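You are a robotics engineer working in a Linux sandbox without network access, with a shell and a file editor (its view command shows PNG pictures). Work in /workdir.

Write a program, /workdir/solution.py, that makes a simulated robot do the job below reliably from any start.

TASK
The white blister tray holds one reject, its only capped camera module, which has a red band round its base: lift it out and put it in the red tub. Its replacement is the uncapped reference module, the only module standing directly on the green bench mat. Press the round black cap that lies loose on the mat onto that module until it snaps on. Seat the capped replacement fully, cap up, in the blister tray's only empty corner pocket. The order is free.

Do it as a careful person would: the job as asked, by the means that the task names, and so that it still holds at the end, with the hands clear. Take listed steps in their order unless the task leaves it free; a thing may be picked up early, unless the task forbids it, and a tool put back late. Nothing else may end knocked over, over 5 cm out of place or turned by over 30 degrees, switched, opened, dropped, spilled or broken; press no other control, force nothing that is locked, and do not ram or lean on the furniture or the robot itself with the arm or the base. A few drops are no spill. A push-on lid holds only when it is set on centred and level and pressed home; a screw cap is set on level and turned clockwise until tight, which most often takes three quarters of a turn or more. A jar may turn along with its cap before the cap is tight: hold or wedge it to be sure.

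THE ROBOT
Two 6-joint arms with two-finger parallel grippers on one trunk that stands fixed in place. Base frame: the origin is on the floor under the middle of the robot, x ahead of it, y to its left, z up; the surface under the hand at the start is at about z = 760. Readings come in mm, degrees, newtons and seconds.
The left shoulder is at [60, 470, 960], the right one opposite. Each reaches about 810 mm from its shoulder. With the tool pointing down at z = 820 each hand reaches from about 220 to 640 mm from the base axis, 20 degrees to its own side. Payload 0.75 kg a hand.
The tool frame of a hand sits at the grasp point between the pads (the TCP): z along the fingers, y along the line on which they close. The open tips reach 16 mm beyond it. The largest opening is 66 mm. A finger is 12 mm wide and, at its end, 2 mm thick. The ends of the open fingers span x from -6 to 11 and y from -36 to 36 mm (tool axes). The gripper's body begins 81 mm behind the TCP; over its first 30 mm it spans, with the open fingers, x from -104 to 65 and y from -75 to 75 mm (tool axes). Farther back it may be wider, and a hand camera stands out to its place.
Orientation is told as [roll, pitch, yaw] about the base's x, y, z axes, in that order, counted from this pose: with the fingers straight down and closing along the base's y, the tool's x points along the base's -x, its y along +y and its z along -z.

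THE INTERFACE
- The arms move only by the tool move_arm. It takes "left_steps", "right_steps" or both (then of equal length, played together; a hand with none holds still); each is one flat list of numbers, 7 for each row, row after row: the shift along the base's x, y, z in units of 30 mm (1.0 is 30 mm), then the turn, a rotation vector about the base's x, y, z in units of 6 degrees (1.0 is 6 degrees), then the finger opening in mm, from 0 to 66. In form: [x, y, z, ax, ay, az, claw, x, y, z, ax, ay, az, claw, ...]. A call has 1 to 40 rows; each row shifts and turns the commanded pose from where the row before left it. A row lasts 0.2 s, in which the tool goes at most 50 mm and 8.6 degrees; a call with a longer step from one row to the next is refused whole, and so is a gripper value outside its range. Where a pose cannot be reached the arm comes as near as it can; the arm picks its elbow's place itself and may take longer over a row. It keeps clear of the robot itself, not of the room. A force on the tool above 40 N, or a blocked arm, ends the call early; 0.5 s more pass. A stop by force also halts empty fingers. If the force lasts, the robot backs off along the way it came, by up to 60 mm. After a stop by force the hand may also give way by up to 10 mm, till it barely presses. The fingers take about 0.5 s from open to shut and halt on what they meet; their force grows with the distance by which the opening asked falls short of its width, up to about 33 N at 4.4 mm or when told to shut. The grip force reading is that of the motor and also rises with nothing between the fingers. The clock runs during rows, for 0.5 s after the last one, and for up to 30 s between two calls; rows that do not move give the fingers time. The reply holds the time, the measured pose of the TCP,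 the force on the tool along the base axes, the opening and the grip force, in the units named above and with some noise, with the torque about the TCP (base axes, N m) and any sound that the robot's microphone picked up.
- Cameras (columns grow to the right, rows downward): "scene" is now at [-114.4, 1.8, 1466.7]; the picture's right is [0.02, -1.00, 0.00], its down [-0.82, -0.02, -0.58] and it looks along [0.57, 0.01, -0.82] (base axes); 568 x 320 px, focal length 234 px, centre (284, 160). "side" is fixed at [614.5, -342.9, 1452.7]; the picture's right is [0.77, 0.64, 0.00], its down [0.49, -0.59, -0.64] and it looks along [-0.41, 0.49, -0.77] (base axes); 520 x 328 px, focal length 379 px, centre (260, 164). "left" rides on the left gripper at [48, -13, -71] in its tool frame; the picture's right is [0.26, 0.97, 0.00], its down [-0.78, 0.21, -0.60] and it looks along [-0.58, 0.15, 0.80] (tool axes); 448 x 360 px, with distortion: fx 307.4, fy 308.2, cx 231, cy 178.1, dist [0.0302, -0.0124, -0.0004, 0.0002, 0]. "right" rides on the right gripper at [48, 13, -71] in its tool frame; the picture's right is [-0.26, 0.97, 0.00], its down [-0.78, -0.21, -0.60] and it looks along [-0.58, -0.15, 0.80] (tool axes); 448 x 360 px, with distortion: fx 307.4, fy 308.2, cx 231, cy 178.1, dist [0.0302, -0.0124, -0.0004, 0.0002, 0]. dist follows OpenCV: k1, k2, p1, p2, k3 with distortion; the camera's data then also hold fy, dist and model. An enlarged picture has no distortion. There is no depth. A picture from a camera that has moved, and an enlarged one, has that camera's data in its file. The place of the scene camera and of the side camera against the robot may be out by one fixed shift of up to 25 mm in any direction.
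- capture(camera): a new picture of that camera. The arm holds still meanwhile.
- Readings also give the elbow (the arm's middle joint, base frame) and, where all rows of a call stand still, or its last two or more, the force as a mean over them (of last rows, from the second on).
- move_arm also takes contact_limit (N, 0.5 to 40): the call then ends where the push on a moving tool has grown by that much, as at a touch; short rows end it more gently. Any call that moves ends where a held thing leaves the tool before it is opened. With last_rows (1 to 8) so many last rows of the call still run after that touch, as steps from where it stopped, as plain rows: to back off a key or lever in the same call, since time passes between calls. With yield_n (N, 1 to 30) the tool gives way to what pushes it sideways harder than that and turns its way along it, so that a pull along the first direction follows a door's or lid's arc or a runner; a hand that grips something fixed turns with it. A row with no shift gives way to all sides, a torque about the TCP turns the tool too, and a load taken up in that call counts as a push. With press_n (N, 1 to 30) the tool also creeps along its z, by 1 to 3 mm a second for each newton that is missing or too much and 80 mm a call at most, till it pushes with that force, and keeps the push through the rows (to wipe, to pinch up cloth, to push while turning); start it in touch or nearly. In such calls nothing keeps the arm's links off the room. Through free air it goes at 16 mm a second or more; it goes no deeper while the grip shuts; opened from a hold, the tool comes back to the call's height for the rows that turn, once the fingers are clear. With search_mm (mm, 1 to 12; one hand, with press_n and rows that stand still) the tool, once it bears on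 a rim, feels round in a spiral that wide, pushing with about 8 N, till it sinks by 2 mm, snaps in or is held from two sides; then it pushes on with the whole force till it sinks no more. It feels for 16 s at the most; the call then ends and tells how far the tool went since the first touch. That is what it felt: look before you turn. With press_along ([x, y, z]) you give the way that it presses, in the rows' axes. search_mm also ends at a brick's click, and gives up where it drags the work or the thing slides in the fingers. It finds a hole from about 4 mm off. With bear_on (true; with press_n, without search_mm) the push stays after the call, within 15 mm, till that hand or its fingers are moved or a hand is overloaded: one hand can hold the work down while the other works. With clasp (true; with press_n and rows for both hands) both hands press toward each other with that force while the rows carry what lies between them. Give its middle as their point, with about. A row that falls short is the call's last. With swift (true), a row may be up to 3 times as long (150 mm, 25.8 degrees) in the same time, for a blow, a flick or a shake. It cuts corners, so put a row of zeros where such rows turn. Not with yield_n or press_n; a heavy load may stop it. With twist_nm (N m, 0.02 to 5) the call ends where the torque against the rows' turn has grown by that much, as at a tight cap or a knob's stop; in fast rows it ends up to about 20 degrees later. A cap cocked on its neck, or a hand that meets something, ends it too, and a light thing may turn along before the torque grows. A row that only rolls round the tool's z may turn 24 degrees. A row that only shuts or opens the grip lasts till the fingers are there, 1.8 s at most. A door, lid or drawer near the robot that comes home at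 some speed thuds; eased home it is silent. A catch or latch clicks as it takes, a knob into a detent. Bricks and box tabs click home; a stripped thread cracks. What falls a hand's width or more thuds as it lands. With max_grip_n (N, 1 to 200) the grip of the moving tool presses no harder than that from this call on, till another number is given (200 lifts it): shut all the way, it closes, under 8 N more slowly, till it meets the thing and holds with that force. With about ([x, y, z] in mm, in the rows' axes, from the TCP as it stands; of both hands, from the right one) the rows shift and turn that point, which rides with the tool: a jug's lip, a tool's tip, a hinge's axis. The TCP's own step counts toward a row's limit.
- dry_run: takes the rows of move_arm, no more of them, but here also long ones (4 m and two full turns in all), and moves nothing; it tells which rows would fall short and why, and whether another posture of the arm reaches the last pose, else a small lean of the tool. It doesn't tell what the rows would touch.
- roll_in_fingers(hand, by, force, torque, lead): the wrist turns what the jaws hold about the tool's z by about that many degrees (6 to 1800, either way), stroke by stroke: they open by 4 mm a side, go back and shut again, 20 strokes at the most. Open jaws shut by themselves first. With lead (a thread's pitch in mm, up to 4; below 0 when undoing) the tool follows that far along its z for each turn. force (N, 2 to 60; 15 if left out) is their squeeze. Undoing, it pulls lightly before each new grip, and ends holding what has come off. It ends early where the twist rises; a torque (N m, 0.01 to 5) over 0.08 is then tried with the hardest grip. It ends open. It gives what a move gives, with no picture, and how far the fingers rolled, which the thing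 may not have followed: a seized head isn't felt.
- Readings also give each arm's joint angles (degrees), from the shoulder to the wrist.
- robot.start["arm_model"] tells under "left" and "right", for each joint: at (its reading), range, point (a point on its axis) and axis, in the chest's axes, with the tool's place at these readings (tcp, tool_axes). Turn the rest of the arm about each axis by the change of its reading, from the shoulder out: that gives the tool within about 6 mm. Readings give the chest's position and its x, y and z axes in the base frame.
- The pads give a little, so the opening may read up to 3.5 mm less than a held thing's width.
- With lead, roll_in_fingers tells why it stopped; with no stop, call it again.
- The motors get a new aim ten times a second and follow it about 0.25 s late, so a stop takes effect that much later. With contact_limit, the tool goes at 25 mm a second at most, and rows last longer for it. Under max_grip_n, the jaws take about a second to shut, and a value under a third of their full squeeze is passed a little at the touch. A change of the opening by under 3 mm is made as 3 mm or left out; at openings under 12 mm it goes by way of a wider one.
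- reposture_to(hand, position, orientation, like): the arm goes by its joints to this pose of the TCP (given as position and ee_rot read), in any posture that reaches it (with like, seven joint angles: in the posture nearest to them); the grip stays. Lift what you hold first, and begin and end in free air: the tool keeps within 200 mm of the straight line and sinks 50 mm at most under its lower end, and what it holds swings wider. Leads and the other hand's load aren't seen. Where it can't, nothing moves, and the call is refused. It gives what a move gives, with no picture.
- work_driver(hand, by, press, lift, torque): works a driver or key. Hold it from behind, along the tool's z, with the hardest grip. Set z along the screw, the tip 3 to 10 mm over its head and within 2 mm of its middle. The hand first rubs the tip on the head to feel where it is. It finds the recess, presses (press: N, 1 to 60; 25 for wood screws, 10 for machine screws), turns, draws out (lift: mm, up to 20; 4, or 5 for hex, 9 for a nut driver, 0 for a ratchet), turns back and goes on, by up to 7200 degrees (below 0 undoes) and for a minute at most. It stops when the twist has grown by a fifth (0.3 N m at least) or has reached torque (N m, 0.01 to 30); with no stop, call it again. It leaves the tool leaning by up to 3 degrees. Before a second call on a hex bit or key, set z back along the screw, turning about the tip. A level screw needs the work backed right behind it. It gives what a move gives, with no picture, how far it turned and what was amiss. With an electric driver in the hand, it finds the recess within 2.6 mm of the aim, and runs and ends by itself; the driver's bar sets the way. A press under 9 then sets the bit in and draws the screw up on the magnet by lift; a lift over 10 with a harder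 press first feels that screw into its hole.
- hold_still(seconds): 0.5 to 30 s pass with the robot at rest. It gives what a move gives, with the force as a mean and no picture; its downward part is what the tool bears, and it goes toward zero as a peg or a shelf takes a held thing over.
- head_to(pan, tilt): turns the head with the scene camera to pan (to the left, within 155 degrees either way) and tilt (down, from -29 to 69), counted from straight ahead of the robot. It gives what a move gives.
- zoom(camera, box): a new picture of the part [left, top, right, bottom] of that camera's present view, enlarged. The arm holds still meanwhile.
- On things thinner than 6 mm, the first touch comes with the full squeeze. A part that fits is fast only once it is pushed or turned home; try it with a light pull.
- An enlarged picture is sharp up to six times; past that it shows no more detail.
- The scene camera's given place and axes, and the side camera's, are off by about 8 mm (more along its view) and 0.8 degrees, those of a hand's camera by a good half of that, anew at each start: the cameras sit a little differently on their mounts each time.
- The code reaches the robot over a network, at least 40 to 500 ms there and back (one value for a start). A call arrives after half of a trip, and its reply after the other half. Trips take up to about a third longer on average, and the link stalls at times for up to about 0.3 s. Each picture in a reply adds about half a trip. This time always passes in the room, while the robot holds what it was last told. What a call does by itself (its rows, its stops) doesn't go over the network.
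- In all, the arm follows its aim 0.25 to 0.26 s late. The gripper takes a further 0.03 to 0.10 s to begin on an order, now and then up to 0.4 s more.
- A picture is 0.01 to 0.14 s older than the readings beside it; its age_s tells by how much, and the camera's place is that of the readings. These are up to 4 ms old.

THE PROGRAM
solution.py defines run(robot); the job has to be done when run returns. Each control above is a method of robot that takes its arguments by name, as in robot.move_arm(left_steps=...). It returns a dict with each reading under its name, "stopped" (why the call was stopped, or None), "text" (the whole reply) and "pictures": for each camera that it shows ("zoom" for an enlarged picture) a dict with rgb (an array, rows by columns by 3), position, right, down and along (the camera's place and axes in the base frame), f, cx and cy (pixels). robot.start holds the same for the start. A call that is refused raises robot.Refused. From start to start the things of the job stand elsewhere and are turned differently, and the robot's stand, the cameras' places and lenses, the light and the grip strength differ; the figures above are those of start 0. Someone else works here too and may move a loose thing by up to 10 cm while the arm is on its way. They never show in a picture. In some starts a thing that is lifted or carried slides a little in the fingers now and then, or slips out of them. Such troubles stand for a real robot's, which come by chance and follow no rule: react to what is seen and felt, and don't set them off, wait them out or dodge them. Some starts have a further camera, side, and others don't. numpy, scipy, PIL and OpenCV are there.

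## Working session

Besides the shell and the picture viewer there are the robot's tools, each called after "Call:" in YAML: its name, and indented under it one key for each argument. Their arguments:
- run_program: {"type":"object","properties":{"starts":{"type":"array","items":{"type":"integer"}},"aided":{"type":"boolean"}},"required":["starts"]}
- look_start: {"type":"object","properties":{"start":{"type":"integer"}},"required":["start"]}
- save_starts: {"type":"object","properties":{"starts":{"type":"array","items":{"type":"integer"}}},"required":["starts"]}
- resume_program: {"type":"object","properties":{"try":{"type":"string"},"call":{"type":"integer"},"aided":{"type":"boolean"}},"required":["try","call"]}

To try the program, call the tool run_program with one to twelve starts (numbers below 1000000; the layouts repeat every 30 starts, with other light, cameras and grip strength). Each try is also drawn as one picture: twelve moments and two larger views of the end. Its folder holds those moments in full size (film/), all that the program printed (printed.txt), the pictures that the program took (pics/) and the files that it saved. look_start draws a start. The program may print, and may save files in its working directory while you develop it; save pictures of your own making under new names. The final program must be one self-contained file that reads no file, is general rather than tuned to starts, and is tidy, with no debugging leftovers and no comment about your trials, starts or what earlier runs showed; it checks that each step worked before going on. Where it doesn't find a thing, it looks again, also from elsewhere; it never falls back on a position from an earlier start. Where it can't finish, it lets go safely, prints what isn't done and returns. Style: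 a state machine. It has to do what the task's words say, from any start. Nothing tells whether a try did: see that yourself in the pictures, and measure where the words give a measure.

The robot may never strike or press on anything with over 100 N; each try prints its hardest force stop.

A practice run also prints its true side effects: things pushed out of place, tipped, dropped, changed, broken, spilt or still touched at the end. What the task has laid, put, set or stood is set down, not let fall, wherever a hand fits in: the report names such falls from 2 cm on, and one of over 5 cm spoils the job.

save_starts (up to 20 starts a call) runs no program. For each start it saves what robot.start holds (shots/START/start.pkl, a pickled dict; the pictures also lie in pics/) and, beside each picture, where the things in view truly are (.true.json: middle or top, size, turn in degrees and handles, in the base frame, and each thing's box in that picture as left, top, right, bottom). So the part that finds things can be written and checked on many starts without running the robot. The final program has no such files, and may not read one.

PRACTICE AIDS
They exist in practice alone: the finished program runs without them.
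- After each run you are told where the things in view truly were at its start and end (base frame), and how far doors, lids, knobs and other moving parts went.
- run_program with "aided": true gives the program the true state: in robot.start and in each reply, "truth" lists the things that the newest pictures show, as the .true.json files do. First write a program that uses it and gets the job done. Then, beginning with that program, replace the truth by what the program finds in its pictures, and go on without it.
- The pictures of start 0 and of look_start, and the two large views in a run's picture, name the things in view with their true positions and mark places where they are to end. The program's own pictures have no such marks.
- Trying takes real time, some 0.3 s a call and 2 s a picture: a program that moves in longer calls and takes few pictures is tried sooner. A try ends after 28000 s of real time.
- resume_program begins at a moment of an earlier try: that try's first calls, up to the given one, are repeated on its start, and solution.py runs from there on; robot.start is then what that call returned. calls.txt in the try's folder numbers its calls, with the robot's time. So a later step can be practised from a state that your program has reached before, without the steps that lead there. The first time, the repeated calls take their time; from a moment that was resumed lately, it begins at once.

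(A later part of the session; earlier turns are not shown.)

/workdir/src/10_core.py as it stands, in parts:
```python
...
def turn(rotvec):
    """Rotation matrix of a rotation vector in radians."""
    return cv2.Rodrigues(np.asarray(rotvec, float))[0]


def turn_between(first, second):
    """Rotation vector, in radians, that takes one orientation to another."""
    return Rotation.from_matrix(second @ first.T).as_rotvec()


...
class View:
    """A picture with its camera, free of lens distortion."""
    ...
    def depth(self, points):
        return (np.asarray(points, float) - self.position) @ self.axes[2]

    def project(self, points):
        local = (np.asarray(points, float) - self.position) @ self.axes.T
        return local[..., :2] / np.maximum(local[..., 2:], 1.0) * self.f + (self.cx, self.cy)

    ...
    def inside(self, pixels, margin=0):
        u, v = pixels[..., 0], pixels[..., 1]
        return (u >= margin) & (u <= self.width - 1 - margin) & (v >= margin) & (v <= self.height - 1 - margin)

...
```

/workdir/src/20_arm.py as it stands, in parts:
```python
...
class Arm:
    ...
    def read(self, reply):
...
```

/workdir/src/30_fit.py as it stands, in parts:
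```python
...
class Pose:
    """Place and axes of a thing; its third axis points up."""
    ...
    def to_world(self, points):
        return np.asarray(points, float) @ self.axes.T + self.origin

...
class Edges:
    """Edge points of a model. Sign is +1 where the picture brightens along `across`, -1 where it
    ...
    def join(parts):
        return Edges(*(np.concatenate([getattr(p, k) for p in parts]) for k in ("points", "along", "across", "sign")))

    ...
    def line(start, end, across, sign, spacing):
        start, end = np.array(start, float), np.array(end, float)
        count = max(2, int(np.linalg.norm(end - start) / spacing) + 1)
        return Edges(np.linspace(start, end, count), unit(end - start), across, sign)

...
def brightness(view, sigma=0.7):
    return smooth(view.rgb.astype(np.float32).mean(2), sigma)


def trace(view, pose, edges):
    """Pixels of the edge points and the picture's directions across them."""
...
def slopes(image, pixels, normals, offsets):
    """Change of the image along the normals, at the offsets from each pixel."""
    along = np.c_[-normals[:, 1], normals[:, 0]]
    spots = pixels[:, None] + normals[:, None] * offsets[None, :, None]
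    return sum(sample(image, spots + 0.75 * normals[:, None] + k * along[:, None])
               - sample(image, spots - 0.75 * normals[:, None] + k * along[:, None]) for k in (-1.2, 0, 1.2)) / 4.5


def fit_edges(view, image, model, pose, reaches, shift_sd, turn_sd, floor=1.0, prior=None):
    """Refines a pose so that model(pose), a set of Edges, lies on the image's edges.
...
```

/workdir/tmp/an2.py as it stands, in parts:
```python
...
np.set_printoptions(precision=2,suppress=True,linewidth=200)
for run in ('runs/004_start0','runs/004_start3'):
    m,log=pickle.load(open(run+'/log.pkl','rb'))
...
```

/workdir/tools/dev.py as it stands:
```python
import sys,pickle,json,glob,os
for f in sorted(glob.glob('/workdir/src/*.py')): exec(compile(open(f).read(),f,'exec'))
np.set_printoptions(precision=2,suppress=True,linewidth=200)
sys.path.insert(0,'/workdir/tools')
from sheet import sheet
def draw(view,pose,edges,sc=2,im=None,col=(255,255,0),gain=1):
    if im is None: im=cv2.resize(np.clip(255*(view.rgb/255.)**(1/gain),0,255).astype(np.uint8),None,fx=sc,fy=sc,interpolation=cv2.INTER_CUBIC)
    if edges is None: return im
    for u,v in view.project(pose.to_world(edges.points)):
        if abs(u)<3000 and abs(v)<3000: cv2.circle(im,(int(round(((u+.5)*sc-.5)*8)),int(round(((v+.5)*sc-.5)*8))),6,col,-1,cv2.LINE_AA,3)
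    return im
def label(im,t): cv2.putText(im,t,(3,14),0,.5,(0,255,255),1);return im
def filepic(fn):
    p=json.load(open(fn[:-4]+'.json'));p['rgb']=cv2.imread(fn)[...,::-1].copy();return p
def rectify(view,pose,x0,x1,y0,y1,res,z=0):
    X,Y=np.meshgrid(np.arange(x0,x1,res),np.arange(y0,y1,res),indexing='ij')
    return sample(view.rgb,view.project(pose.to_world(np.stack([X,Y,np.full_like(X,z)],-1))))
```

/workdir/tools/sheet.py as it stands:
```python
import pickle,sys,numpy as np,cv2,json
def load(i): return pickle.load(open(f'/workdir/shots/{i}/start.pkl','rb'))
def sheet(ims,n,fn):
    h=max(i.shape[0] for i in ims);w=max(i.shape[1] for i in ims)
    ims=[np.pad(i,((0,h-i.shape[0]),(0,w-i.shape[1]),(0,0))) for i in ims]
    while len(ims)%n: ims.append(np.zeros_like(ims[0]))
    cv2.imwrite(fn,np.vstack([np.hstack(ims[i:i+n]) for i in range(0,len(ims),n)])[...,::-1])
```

View /workdir/tmp/a.png

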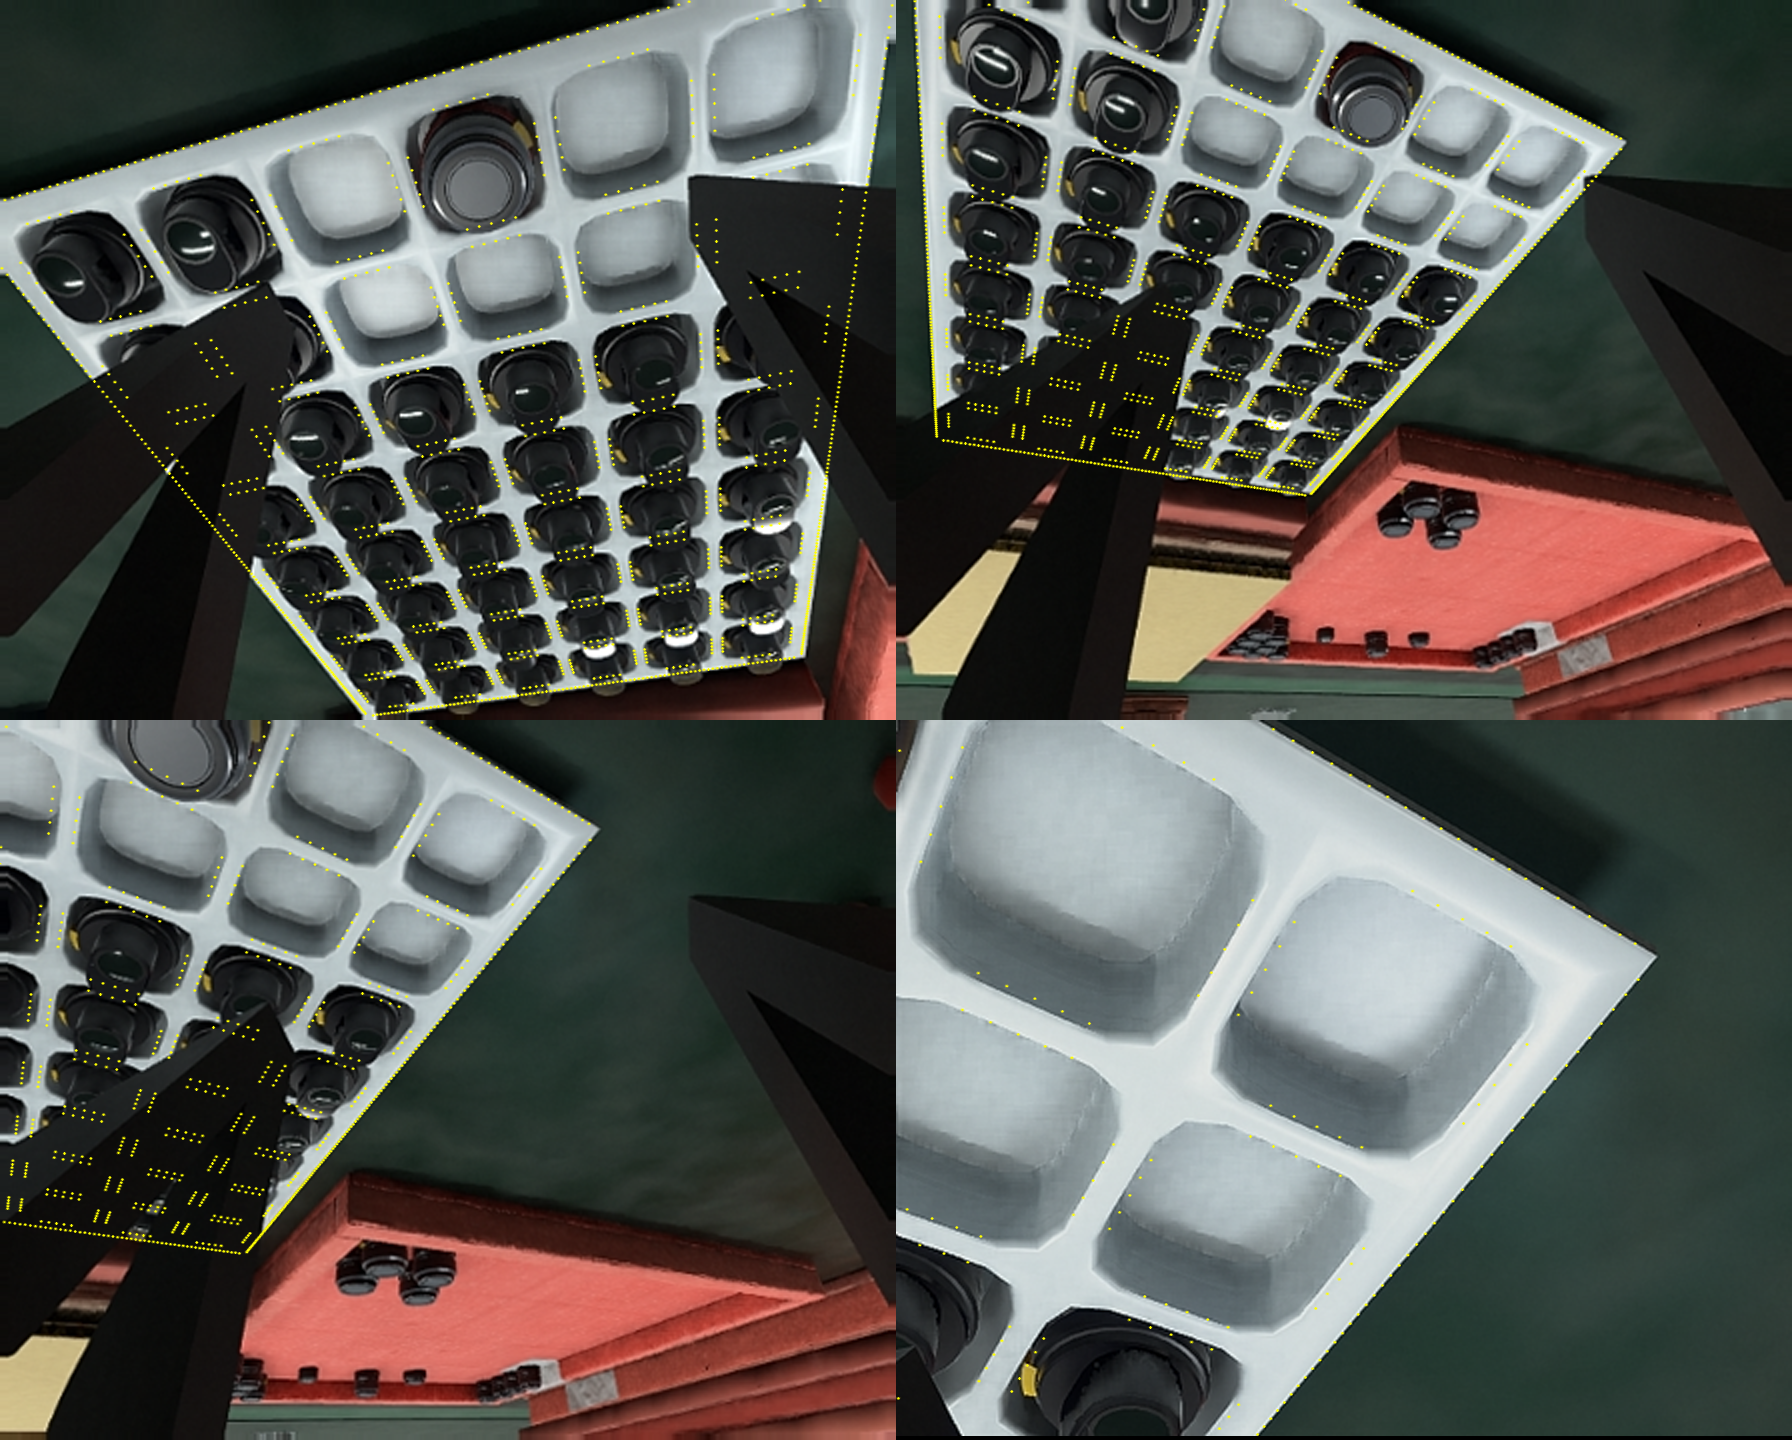

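```bash
cd /workdir; cat > tmp/g3.py <<'E'
exec(open('tools/dev.py').read())
from scipy.optimize import least_squares
def tray(g,outer=True,rims=True):
    px,py,mx,my,hx,hy=g
    A,B=3.5*px+mx,2.5*py+my;E=[]
    if outer:
        for s in (1,-1):
            E+=[Edges.line([s*A,-100,0],[s*A,100,0],[s,0,0],-1,2),Edges.line([-135,s*B,0],[135,s*B,0],[0,s,0],-1,2)]
    if rims:
        for i in range(8):
            for j in range(6):
                c=np.array([(i-3.5)*px,(j-2.5)*py,0])
                for s in (1,-1):
                    E+=[Edges.line(c+[s*hx,-6,0],c+[s*hx,6,0],[s,0,0],1,2.9),Edges.line(c+[-6,s*hy,0],c+[6,s*hy,0],[0,s,0],1,2.9)]
    return Edges.join(E)
m,T,data=pickle.load(open('runs/005_start0/data.pkl','rb'))
g=np.array([33.83,33.66,22,21,14.5,14.5])
P0=Pose([432+3.5*g[0],-86-2.5*g[1],770])
views=[View(filepic(f)) for f in ['runs/002_start0/pics/006_right.png','runs/002_start0/pics/012_right.png','shots/0/pics/000_right.png']]+[View(data[i]['pic']) for i in (8,9,11,15,21)]
poses=[]
for v in views:
    E=tray(g,rims=False)
    p,s=fit_edges(v,brightness(v),lambda p:E,P0,[15,10,6,4],20,5,floor=8);poses.append(p)
def match(v,p,E,reach):
    pts,pix,n=trace(v,p,E);off=np.arange(-16,17)/2
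    sl=slopes(brightness(v),pix,n,off)*E.sign[:,None]
    span=np.clip(reach*v.f/v.depth(pts),1.5,7)
    sl2=np.where(np.abs(off)<=span[:,None],sl,0);b=np.clip(sl2.argmax(1),1,len(off)-2);r=np.arange(len(b))
    lo,mi,hi=sl[r,b-1],sl[r,b],sl[r,b+1]
    ok=v.inside(pix,4)&(mi>4)&(mi>=lo)&(mi>=hi)
    o=off[b]+np.clip(.25*(lo-hi)/np.minimum(lo-2*mi+hi,-1e-6),-.25,.25)
    return ok,pix+n*o[:,None],n
for it,reach in enumerate([3,3,2,1.5,1,1]):
    E=tray(g);M=[match(v,p,E,reach) for v,p in zip(views,poses)]
    def up(p,x): return Pose(p.origin+x[:3],turn(x[3:]/100)@p.axes)
    def res(x):
        E=tray(np.r_[x[0],33.66,x[1:5]]);o=[]
        for k,(v,p,(ok,t,n)) in enumerate(zip(views,poses,M)):
            o.append((((t-v.project(up(p,x[5+6*k:11+6*k]).to_world(E.points)))*n).sum(1))[ok])
        return np.concatenate(o)
    x=least_squares(res,np.r_[g[0],g[2:],np.zeros(6*len(views))],loss='cauchy',f_scale=.5,max_nfev=15)
    g=np.r_[x.x[0],33.66,x.x[1:5]];poses=[up(p,x.x[5+6*k:11+6*k]) for k,p in enumerate(poses)];print(g,np.median(np.abs(x.fun)))
for p in poses: print(p.origin-P0.origin,np.degrees(turn_between(np.eye(3),p.axes)))
E=tray(g)
ims=[draw(views[k],poses[k],E) for k in (0,6)]+[draw(View(data[16]['pic']),poses[6],E),draw(View(filepic('runs/002_start0/pics/013_zoom.png')),poses[1],E)]
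sheet(ims,2,'tmp/a.png')
pickle.dump((g,poses),open('tmp/tray.pkl','wb'))
E
python3 tmp/g3.py
```

```text
[33.69 33.66 21.99 21.81 14.8  14.77] 0.12741309083273636
[33.69 33.66 21.98 21.8  14.81 14.78] 0.12129250657855237
[33.69 33.66 21.97 21.8  14.81 14.78] 0.11334832614497672
[33.69 33.66 21.97 21.8  14.81 14.78] 0.10900951012761566
[33.69 33.66 21.97 21.8  14.81 14.78] 0.10721164218362311
[33.69 33.66 21.97 21.8  14.81 14.78] 0.10723167590529792
[-0.84  2.67  1.66] [-0.38 -0.27  0.15]
[-0.87  2.59  2.43] [-0.41 -0.23  0.09]
[-0.77  1.51  3.04] [-0.29 -0.3   0.16]
[-1.99  1.57  2.17] [-0.26 -0.45  0.02]
[-2.64  1.78  2.  ] [-0.24 -0.46  0.02]
[-3.9  -1.75  1.29] [1.91 0.89 1.85]
[-2.87  1.81  2.29] [-0.24 -0.56 -0.03]
[-1.69  1.83  2.1 ] [-0.34 -0.32  0.  ]
```

View /workdir/tmp/a.png

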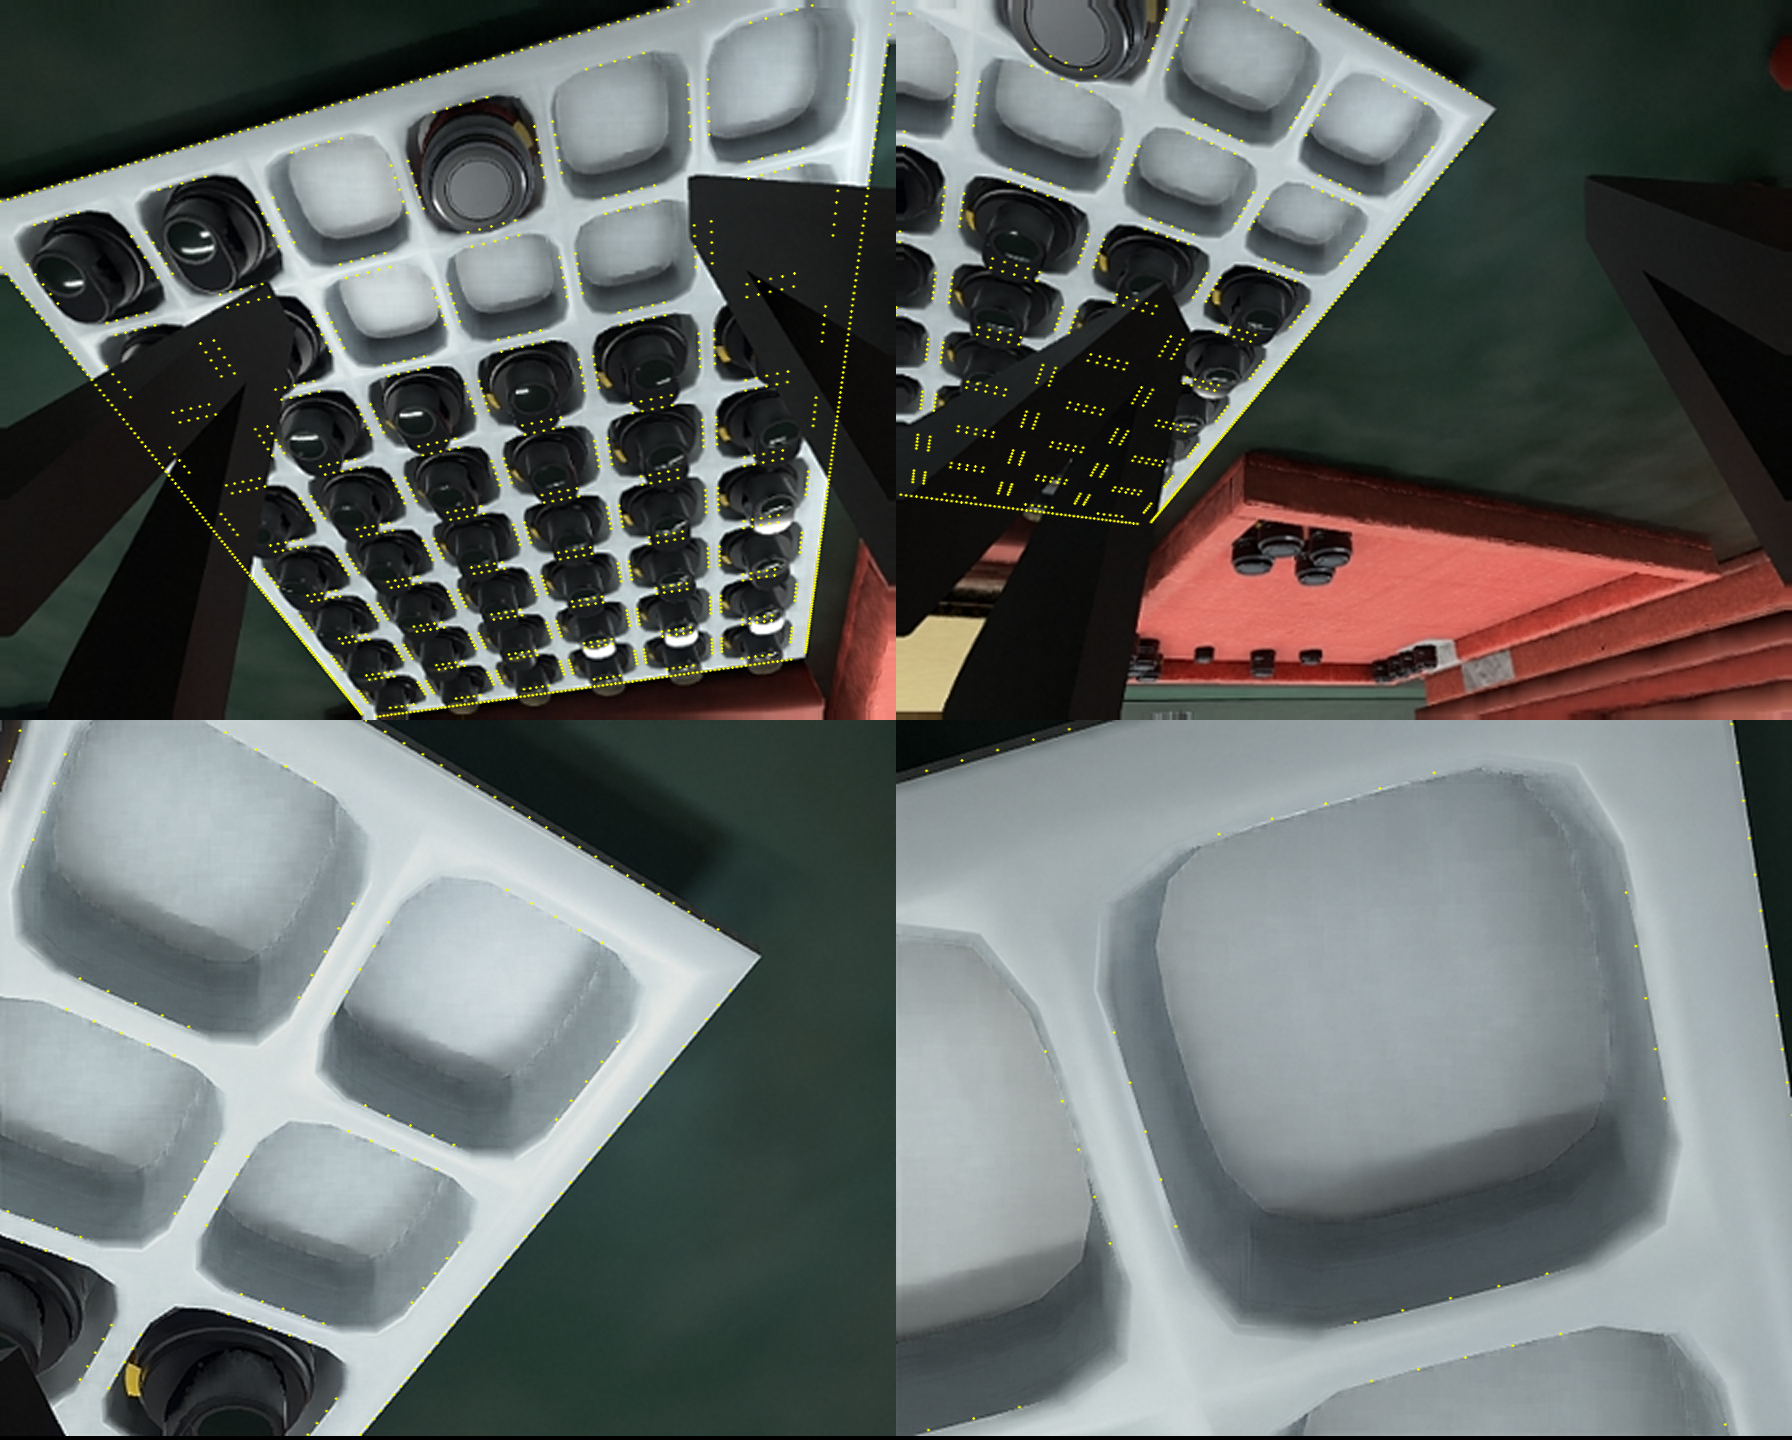

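```bash
cd /workdir; cat > tmp/g4.py <<'E'
exec(open('tools/dev.py').read())
def tray(g,outer=True,rims=True):
    px,py,mx,my,hx,hy=g
    A,B=3.5*px+mx,2.5*py+my;E=[]
    if outer:
        for s in (1,-1):
            E+=[Edges.line([s*A,-100,0],[s*A,100,0],[s,0,0],-1,2),Edges.line([-135,s*B,0],[135,s*B,0],[0,s,0],-1,2)]
    if rims:
        for i in range(8):
            for j in range(6):
                c=np.array([(i-3.5)*px,(j-2.5)*py,0])
                for s in (1,-1):
                    E+=[Edges.line(c+[s*hx,-6,0],c+[s*hx,6,0],[s,0,0],1,2.9),Edges.line(c+[-6,s*hy,0],c+[6,s*hy,0],[0,s,0],1,2.9)]
    return Edges.join(E)
g=[33.75,33.75,21.9,21.9,14.83,14.83];E=tray(g);EO=tray(g,rims=False)
rng=np.random.default_rng(0)
def robust(v,P0,n=25):
    im=brightness(v);best=None
    for k in range(n):
        R=turn(np.radians(rng.normal(0,2.5,3)))
        p=Pose(v.position+R@(P0.origin-v.position)+rng.normal(0,3,3),R@P0.axes)
        p,s=fit_edges(v,im,lambda p:EO,p,[12,8,4],20,5,floor=8)
        p,s=fit_edges(v,im,lambda p:E,p,[3,2,1.5,1],20,5,floor=2)
        if best is None or s>best[1]: best=p,s
    return best
def report(tag,v,p,s,P0):
    # true camera pose in the world
    R=P0.axes@p.axes.T;c=P0.origin+R@(v.position-p.origin)
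    print(tag.ljust(30),'cam',v.position,'true-read',c-v.position,'rot',np.degrees(turn_between(np.eye(3),R)),round(s,2))
if __name__=='__main__':
  for run in ('004_start0','004_start3'):
    P0=Pose([432+3.5*33.75,-86-2.5*33.75,770]);p=None
    for k,f in enumerate(sorted(glob.glob(f'runs/{run}/pics/*right.png'))):
        v=View(filepic(f))
        if k<2: p,s=robust(v,P0)
        else: p,s=fit_edges(v,brightness(v),lambda p:E,p,[3,2,1.5,1,1],20,5,floor=2)
        report(f[-24:],v,p,s,P0)
  for i in range(20):
    th=json.load(open(f'shots/{i}/pics/000_right.true.json'))['things'];o=[t for t in th if 'pocket' in t['name']][0]['top']
    P0=Pose([o[0]+3.5*33.75,o[1]-2.5*33.75,770]);v=View(filepic(f'shots/{i}/pics/000_right.png'))
    p,s=robust(v,P0,12);report(str(i),v,p,s,P0)
E
time python3 tmp/g4.py
```

```text
tart0/pics/000_right.png       cam [ 280.5 -119.6 1091.7] true-read [ 2.18 -2.1  -0.2 ] rot [ 0.24  0.38 -0.18] 0.95
tart0/pics/020_right.png       cam [ 377.3 -177.7  896.9] true-read [ 3.32 -2.64 -0.55] rot [ 0.34  0.47 -0.03] 0.64
tart0/pics/041_right.png       cam [ 380.4 -175.4  876.4] true-read [ 3.16 -2.7  -0.58] rot [ 0.34  0.48 -0.  ] 0.61
tart0/pics/062_right.png       cam [ 397.9 -160.4  888.7] true-read [ 3.05 -2.51 -0.57] rot [ 0.29  0.48 -0.01] 0.65
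tart0/pics/083_right.png       cam [ 368.2 -186.4  875.5] true-read [ 3.1  -2.77 -0.61] rot [0.32 0.51 0.01] 0.6
tart0/pics/104_right.png       cam [ 364.3 -157.7  889. ] true-read [ 3.24 -2.73 -0.21] rot [0.31 0.51 0.  ] 0.63
tart0/pics/124_right.png       cam [ 388.7 -186.3  886.8] true-read [ 2.99 -2.71 -0.69] rot [ 0.33  0.46 -0.03] 0.63
tart0/pics/138_right.png       cam [ 381.1 -179.9  886.2] true-read [ 3.41 -2.53 -0.69] rot [ 0.3   0.49 -0.05] 0.64
tart0/pics/151_right.png       cam [ 377.9 -172.   885.7] true-read [ 3.09 -3.06 -0.66] rot [0.38 0.49 0.01] 0.61
tart0/pics/164_right.png       cam [ 382.  -179.3  886.6] true-read [ 3.06 -2.7  -0.73] rot [ 0.32  0.45 -0.01] 0.64
tart0/pics/176_right.png       cam [ 377.  -173.3  884.9] true-read [ 3.33 -2.92 -0.27] rot [ 0.34  0.49 -0.01] 0.63
tart0/pics/188_right.png       cam [ 383.  -173.2  895.2] true-read [ 3.17 -2.78 -0.63] rot [ 0.31  0.47 -0.05] 0.64
tart0/pics/200_right.png       cam [ 376.2 -179.4  868.5] true-read [ 3.04 -2.95 -0.43] rot [0.31 0.47 0.01] 0.6
tart3/pics/000_right.png       cam [ 273.1 -136.  1082.2] true-read [ 6.9  -6.25 -1.09] rot [-2.78  0.16  4.73] 0.83
tart3/pics/020_right.png       cam [ 376.8 -175.7  895.1] true-read [ 8.34 -3.79 -1.23] rot [-3.11 -0.44  5.34] 0.6
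tart3/pics/041_right.png       cam [ 380.9 -173.8  875.7] true-read [ 7.88 -3.35 -1.24] rot [-3.29 -0.54  5.37] 0.58
tart3/pics/062_right.png       cam [ 397.8 -159.1  888.1] true-read [ 7.24 -3.28 -1.22] rot [-3.41 -0.65  5.16] 0.62
tart3/pics/083_right.png       cam [ 367.2 -184.6  875.6] true-read [ 7.1  -2.47 -0.51] rot [-3.67 -0.71  5.1 ] 0.41
tart3/pics/104_right.png       cam [ 364.4 -156.7  887.8] true-read [ 2.39 -2.73 -0.72] rot [-3.78 -0.9   5.12] 0.43
tart3/pics/124_right.png       cam [ 388.5 -184.6  886.5] true-read [ 7.73 -3.65 -1.47] rot [-3.17 -0.48  5.32] 0.59
tart3/pics/138_right.png       cam [ 381.7 -178.8  885.5] true-read [ 8.25 -3.05 -1.23] rot [-3.16 -0.66  5.33] 0.59
tart3/pics/150_right.png       cam [ 376.9 -169.7  885.6] true-read [ 7.62 -4.07 -1.23] rot [-3.35 -0.45  5.3 ] 0.62
tart3/pics/163_right.png       cam [ 382.9 -177.4  887.1] true-read [ 7.45 -3.58 -2.23] rot [-2.86 -0.66  5.52] 0.63
tart3/pics/175_right.png       cam [ 377.2 -172.3  884.3] true-read [ 8.41 -3.57 -0.4 ] rot [-3.53 -0.42  5.12] 0.58
tart3/pics/188_right.png       cam [ 382.2 -171.7  894.5] true-read [ 7.97 -3.78 -1.1 ] rot [-3.04 -0.38  5.36] 0.6
tart3/pics/200_right.png       cam [ 375.3 -178.2  868.4] true-read [ 7.74 -3.62 -1.14] rot [-3.36 -0.58  5.38] 0.55
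0                              cam [ 280.5 -119.6 1091.7] true-read [ 2.18 -2.1  -0.2 ] rot [ 0.24  0.38 -0.18] 0.95
1                              cam [ 288.1 -101.8 1094.8] true-read [-11.63  10.34   4.27] rot [-0.46 -3.24 -0.3 ] 0.94
2                              cam [ 317.1 -242.7 1097.8] true-read [21.13 18.45 37.68] rot [-3.24  3.21  1.2 ] 0.38
3                              cam [ 273.1 -136.  1082.2] true-read [ 6.9  -6.25 -1.09] rot [-2.79  0.16  4.73] 0.83
4                              cam [ 284.9 -104.3 1051.6] true-read [-1.46  3.46 -3.31] rot [-0.74 -2.14  4.99] 0.9
5                              cam [ 256.9 -165.7 1152.9] true-read [ 0.5   1.36 -0.98] rot [ 1.07 -1.79  1.89] 0.98
6                              cam [ 281.7 -115.9 1091.7] true-read [1.15 7.48 0.75] rot [ 2.36  0.19 -5.86] 0.95
7                              cam [ 316.3 -193.5 1123.1] true-read [-0.58 -1.33 -6.14] rot [-2.12 -1.41  3.36] 0.9
8                              cam [ 292.8  -85.4 1051.2] true-read [-24.98 -22.45  -8.93] rot [ 6.35 -1.26 -2.81] 0.38
9                              cam [ 346.6 -247.2 1087.2] true-read [0.48 4.31 2.49] rot [ 1.16  0.11 -3.61] 0.83
10                             cam [ 332.4 -163.6 1051.8] true-read [ 1.14 -0.12 -5.23] rot [ 0.52 -0.85 -1.63] 0.81
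11                             cam [ 286.6 -101.  1051.3] true-read [-5.    6.67  0.4 ] rot [-1.28 -1.06  1.6 ] 0.86
12                             cam [ 374.2 -271.4 1073.8] true-read [-3.25 -7.29 -5.76] rot [ 3.57  0.16 -0.61] 0.89
13                             cam [ 300.   -47.5 1050.3] true-read [ 38.96   6.27 -13.93] rot [ 0.71 -0.73 -2.44] 0.7
14                             cam [ 284.9 -110.  1097.7] true-read [1.42 5.18 0.13] rot [-3.87 -0.63 -1.56] 0.93
15                             cam [ 266.3 -148.7 1127.9] true-read [ 3.66  4.18 -7.94] rot [-2.28 -0.65  0.74] 0.98
16                             cam [ 261.  -159.6 1153.6] true-read [35.61 -4.49  1.96] rot [ 0.74  3.52 -1.28] 0.78
17                             cam [ 253.3 -171.9 1180. ] true-read [-12.14  67.56 -26.57] rot [-12.09  -0.29  -3.07] 0.38
18                             cam [ 282.8 -112.4 1124. ] true-read [-1.73 -0.21  0.26] rot [ 0.46 -0.26  2.41] 0.92
19                             cam [ 221.4  -97.5 1155.7] true-read [-15.05  12.12   3.46] rot [ 1.96 -3.07 -2.5 ] 0.97
real	0m12.418s
user	0m11.922s
sys	0m0.189s
```

```bash
cd /workdir; cat > tmp/g5.py <<'E'
exec(open('tools/dev.py').read())
m,T,data=pickle.load(open('runs/005_start0/data.pkl','rb'))
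def crop(rgb,x0,y0,x1,y1,sc,g=1.6): return cv2.resize((255*(rgb[y0:y1,x0:x1]/255.)**(1/g)).astype(np.uint8),None,fx=sc,fy=sc,interpolation=cv2.INTER_CUBIC)
f=lambda n:filepic(n)['rgb']
ims=[crop(f('runs/003_start0/pics/011_zoom.png'),30,50,290,310,2.6),crop(f('runs/003_start0/pics/054_zoom.png'),110,60,370,320,2.6),crop(f('runs/002_start0/pics/007_zoom.png'),120,40,380,300,2.6),
crop(f('runs/003_start0/pics/030_zoom.png'),60,90,320,350,2.6),crop(f('runs/003_start0/pics/034_zoom.png'),50,0,310,260,2.6),crop(data[39]['pic']['rgb'],110,80,280,250,4)]
sheet(ims,3,'tmp/a.png')
E
python3 tmp/g5.py
```

```text
(no output)
```

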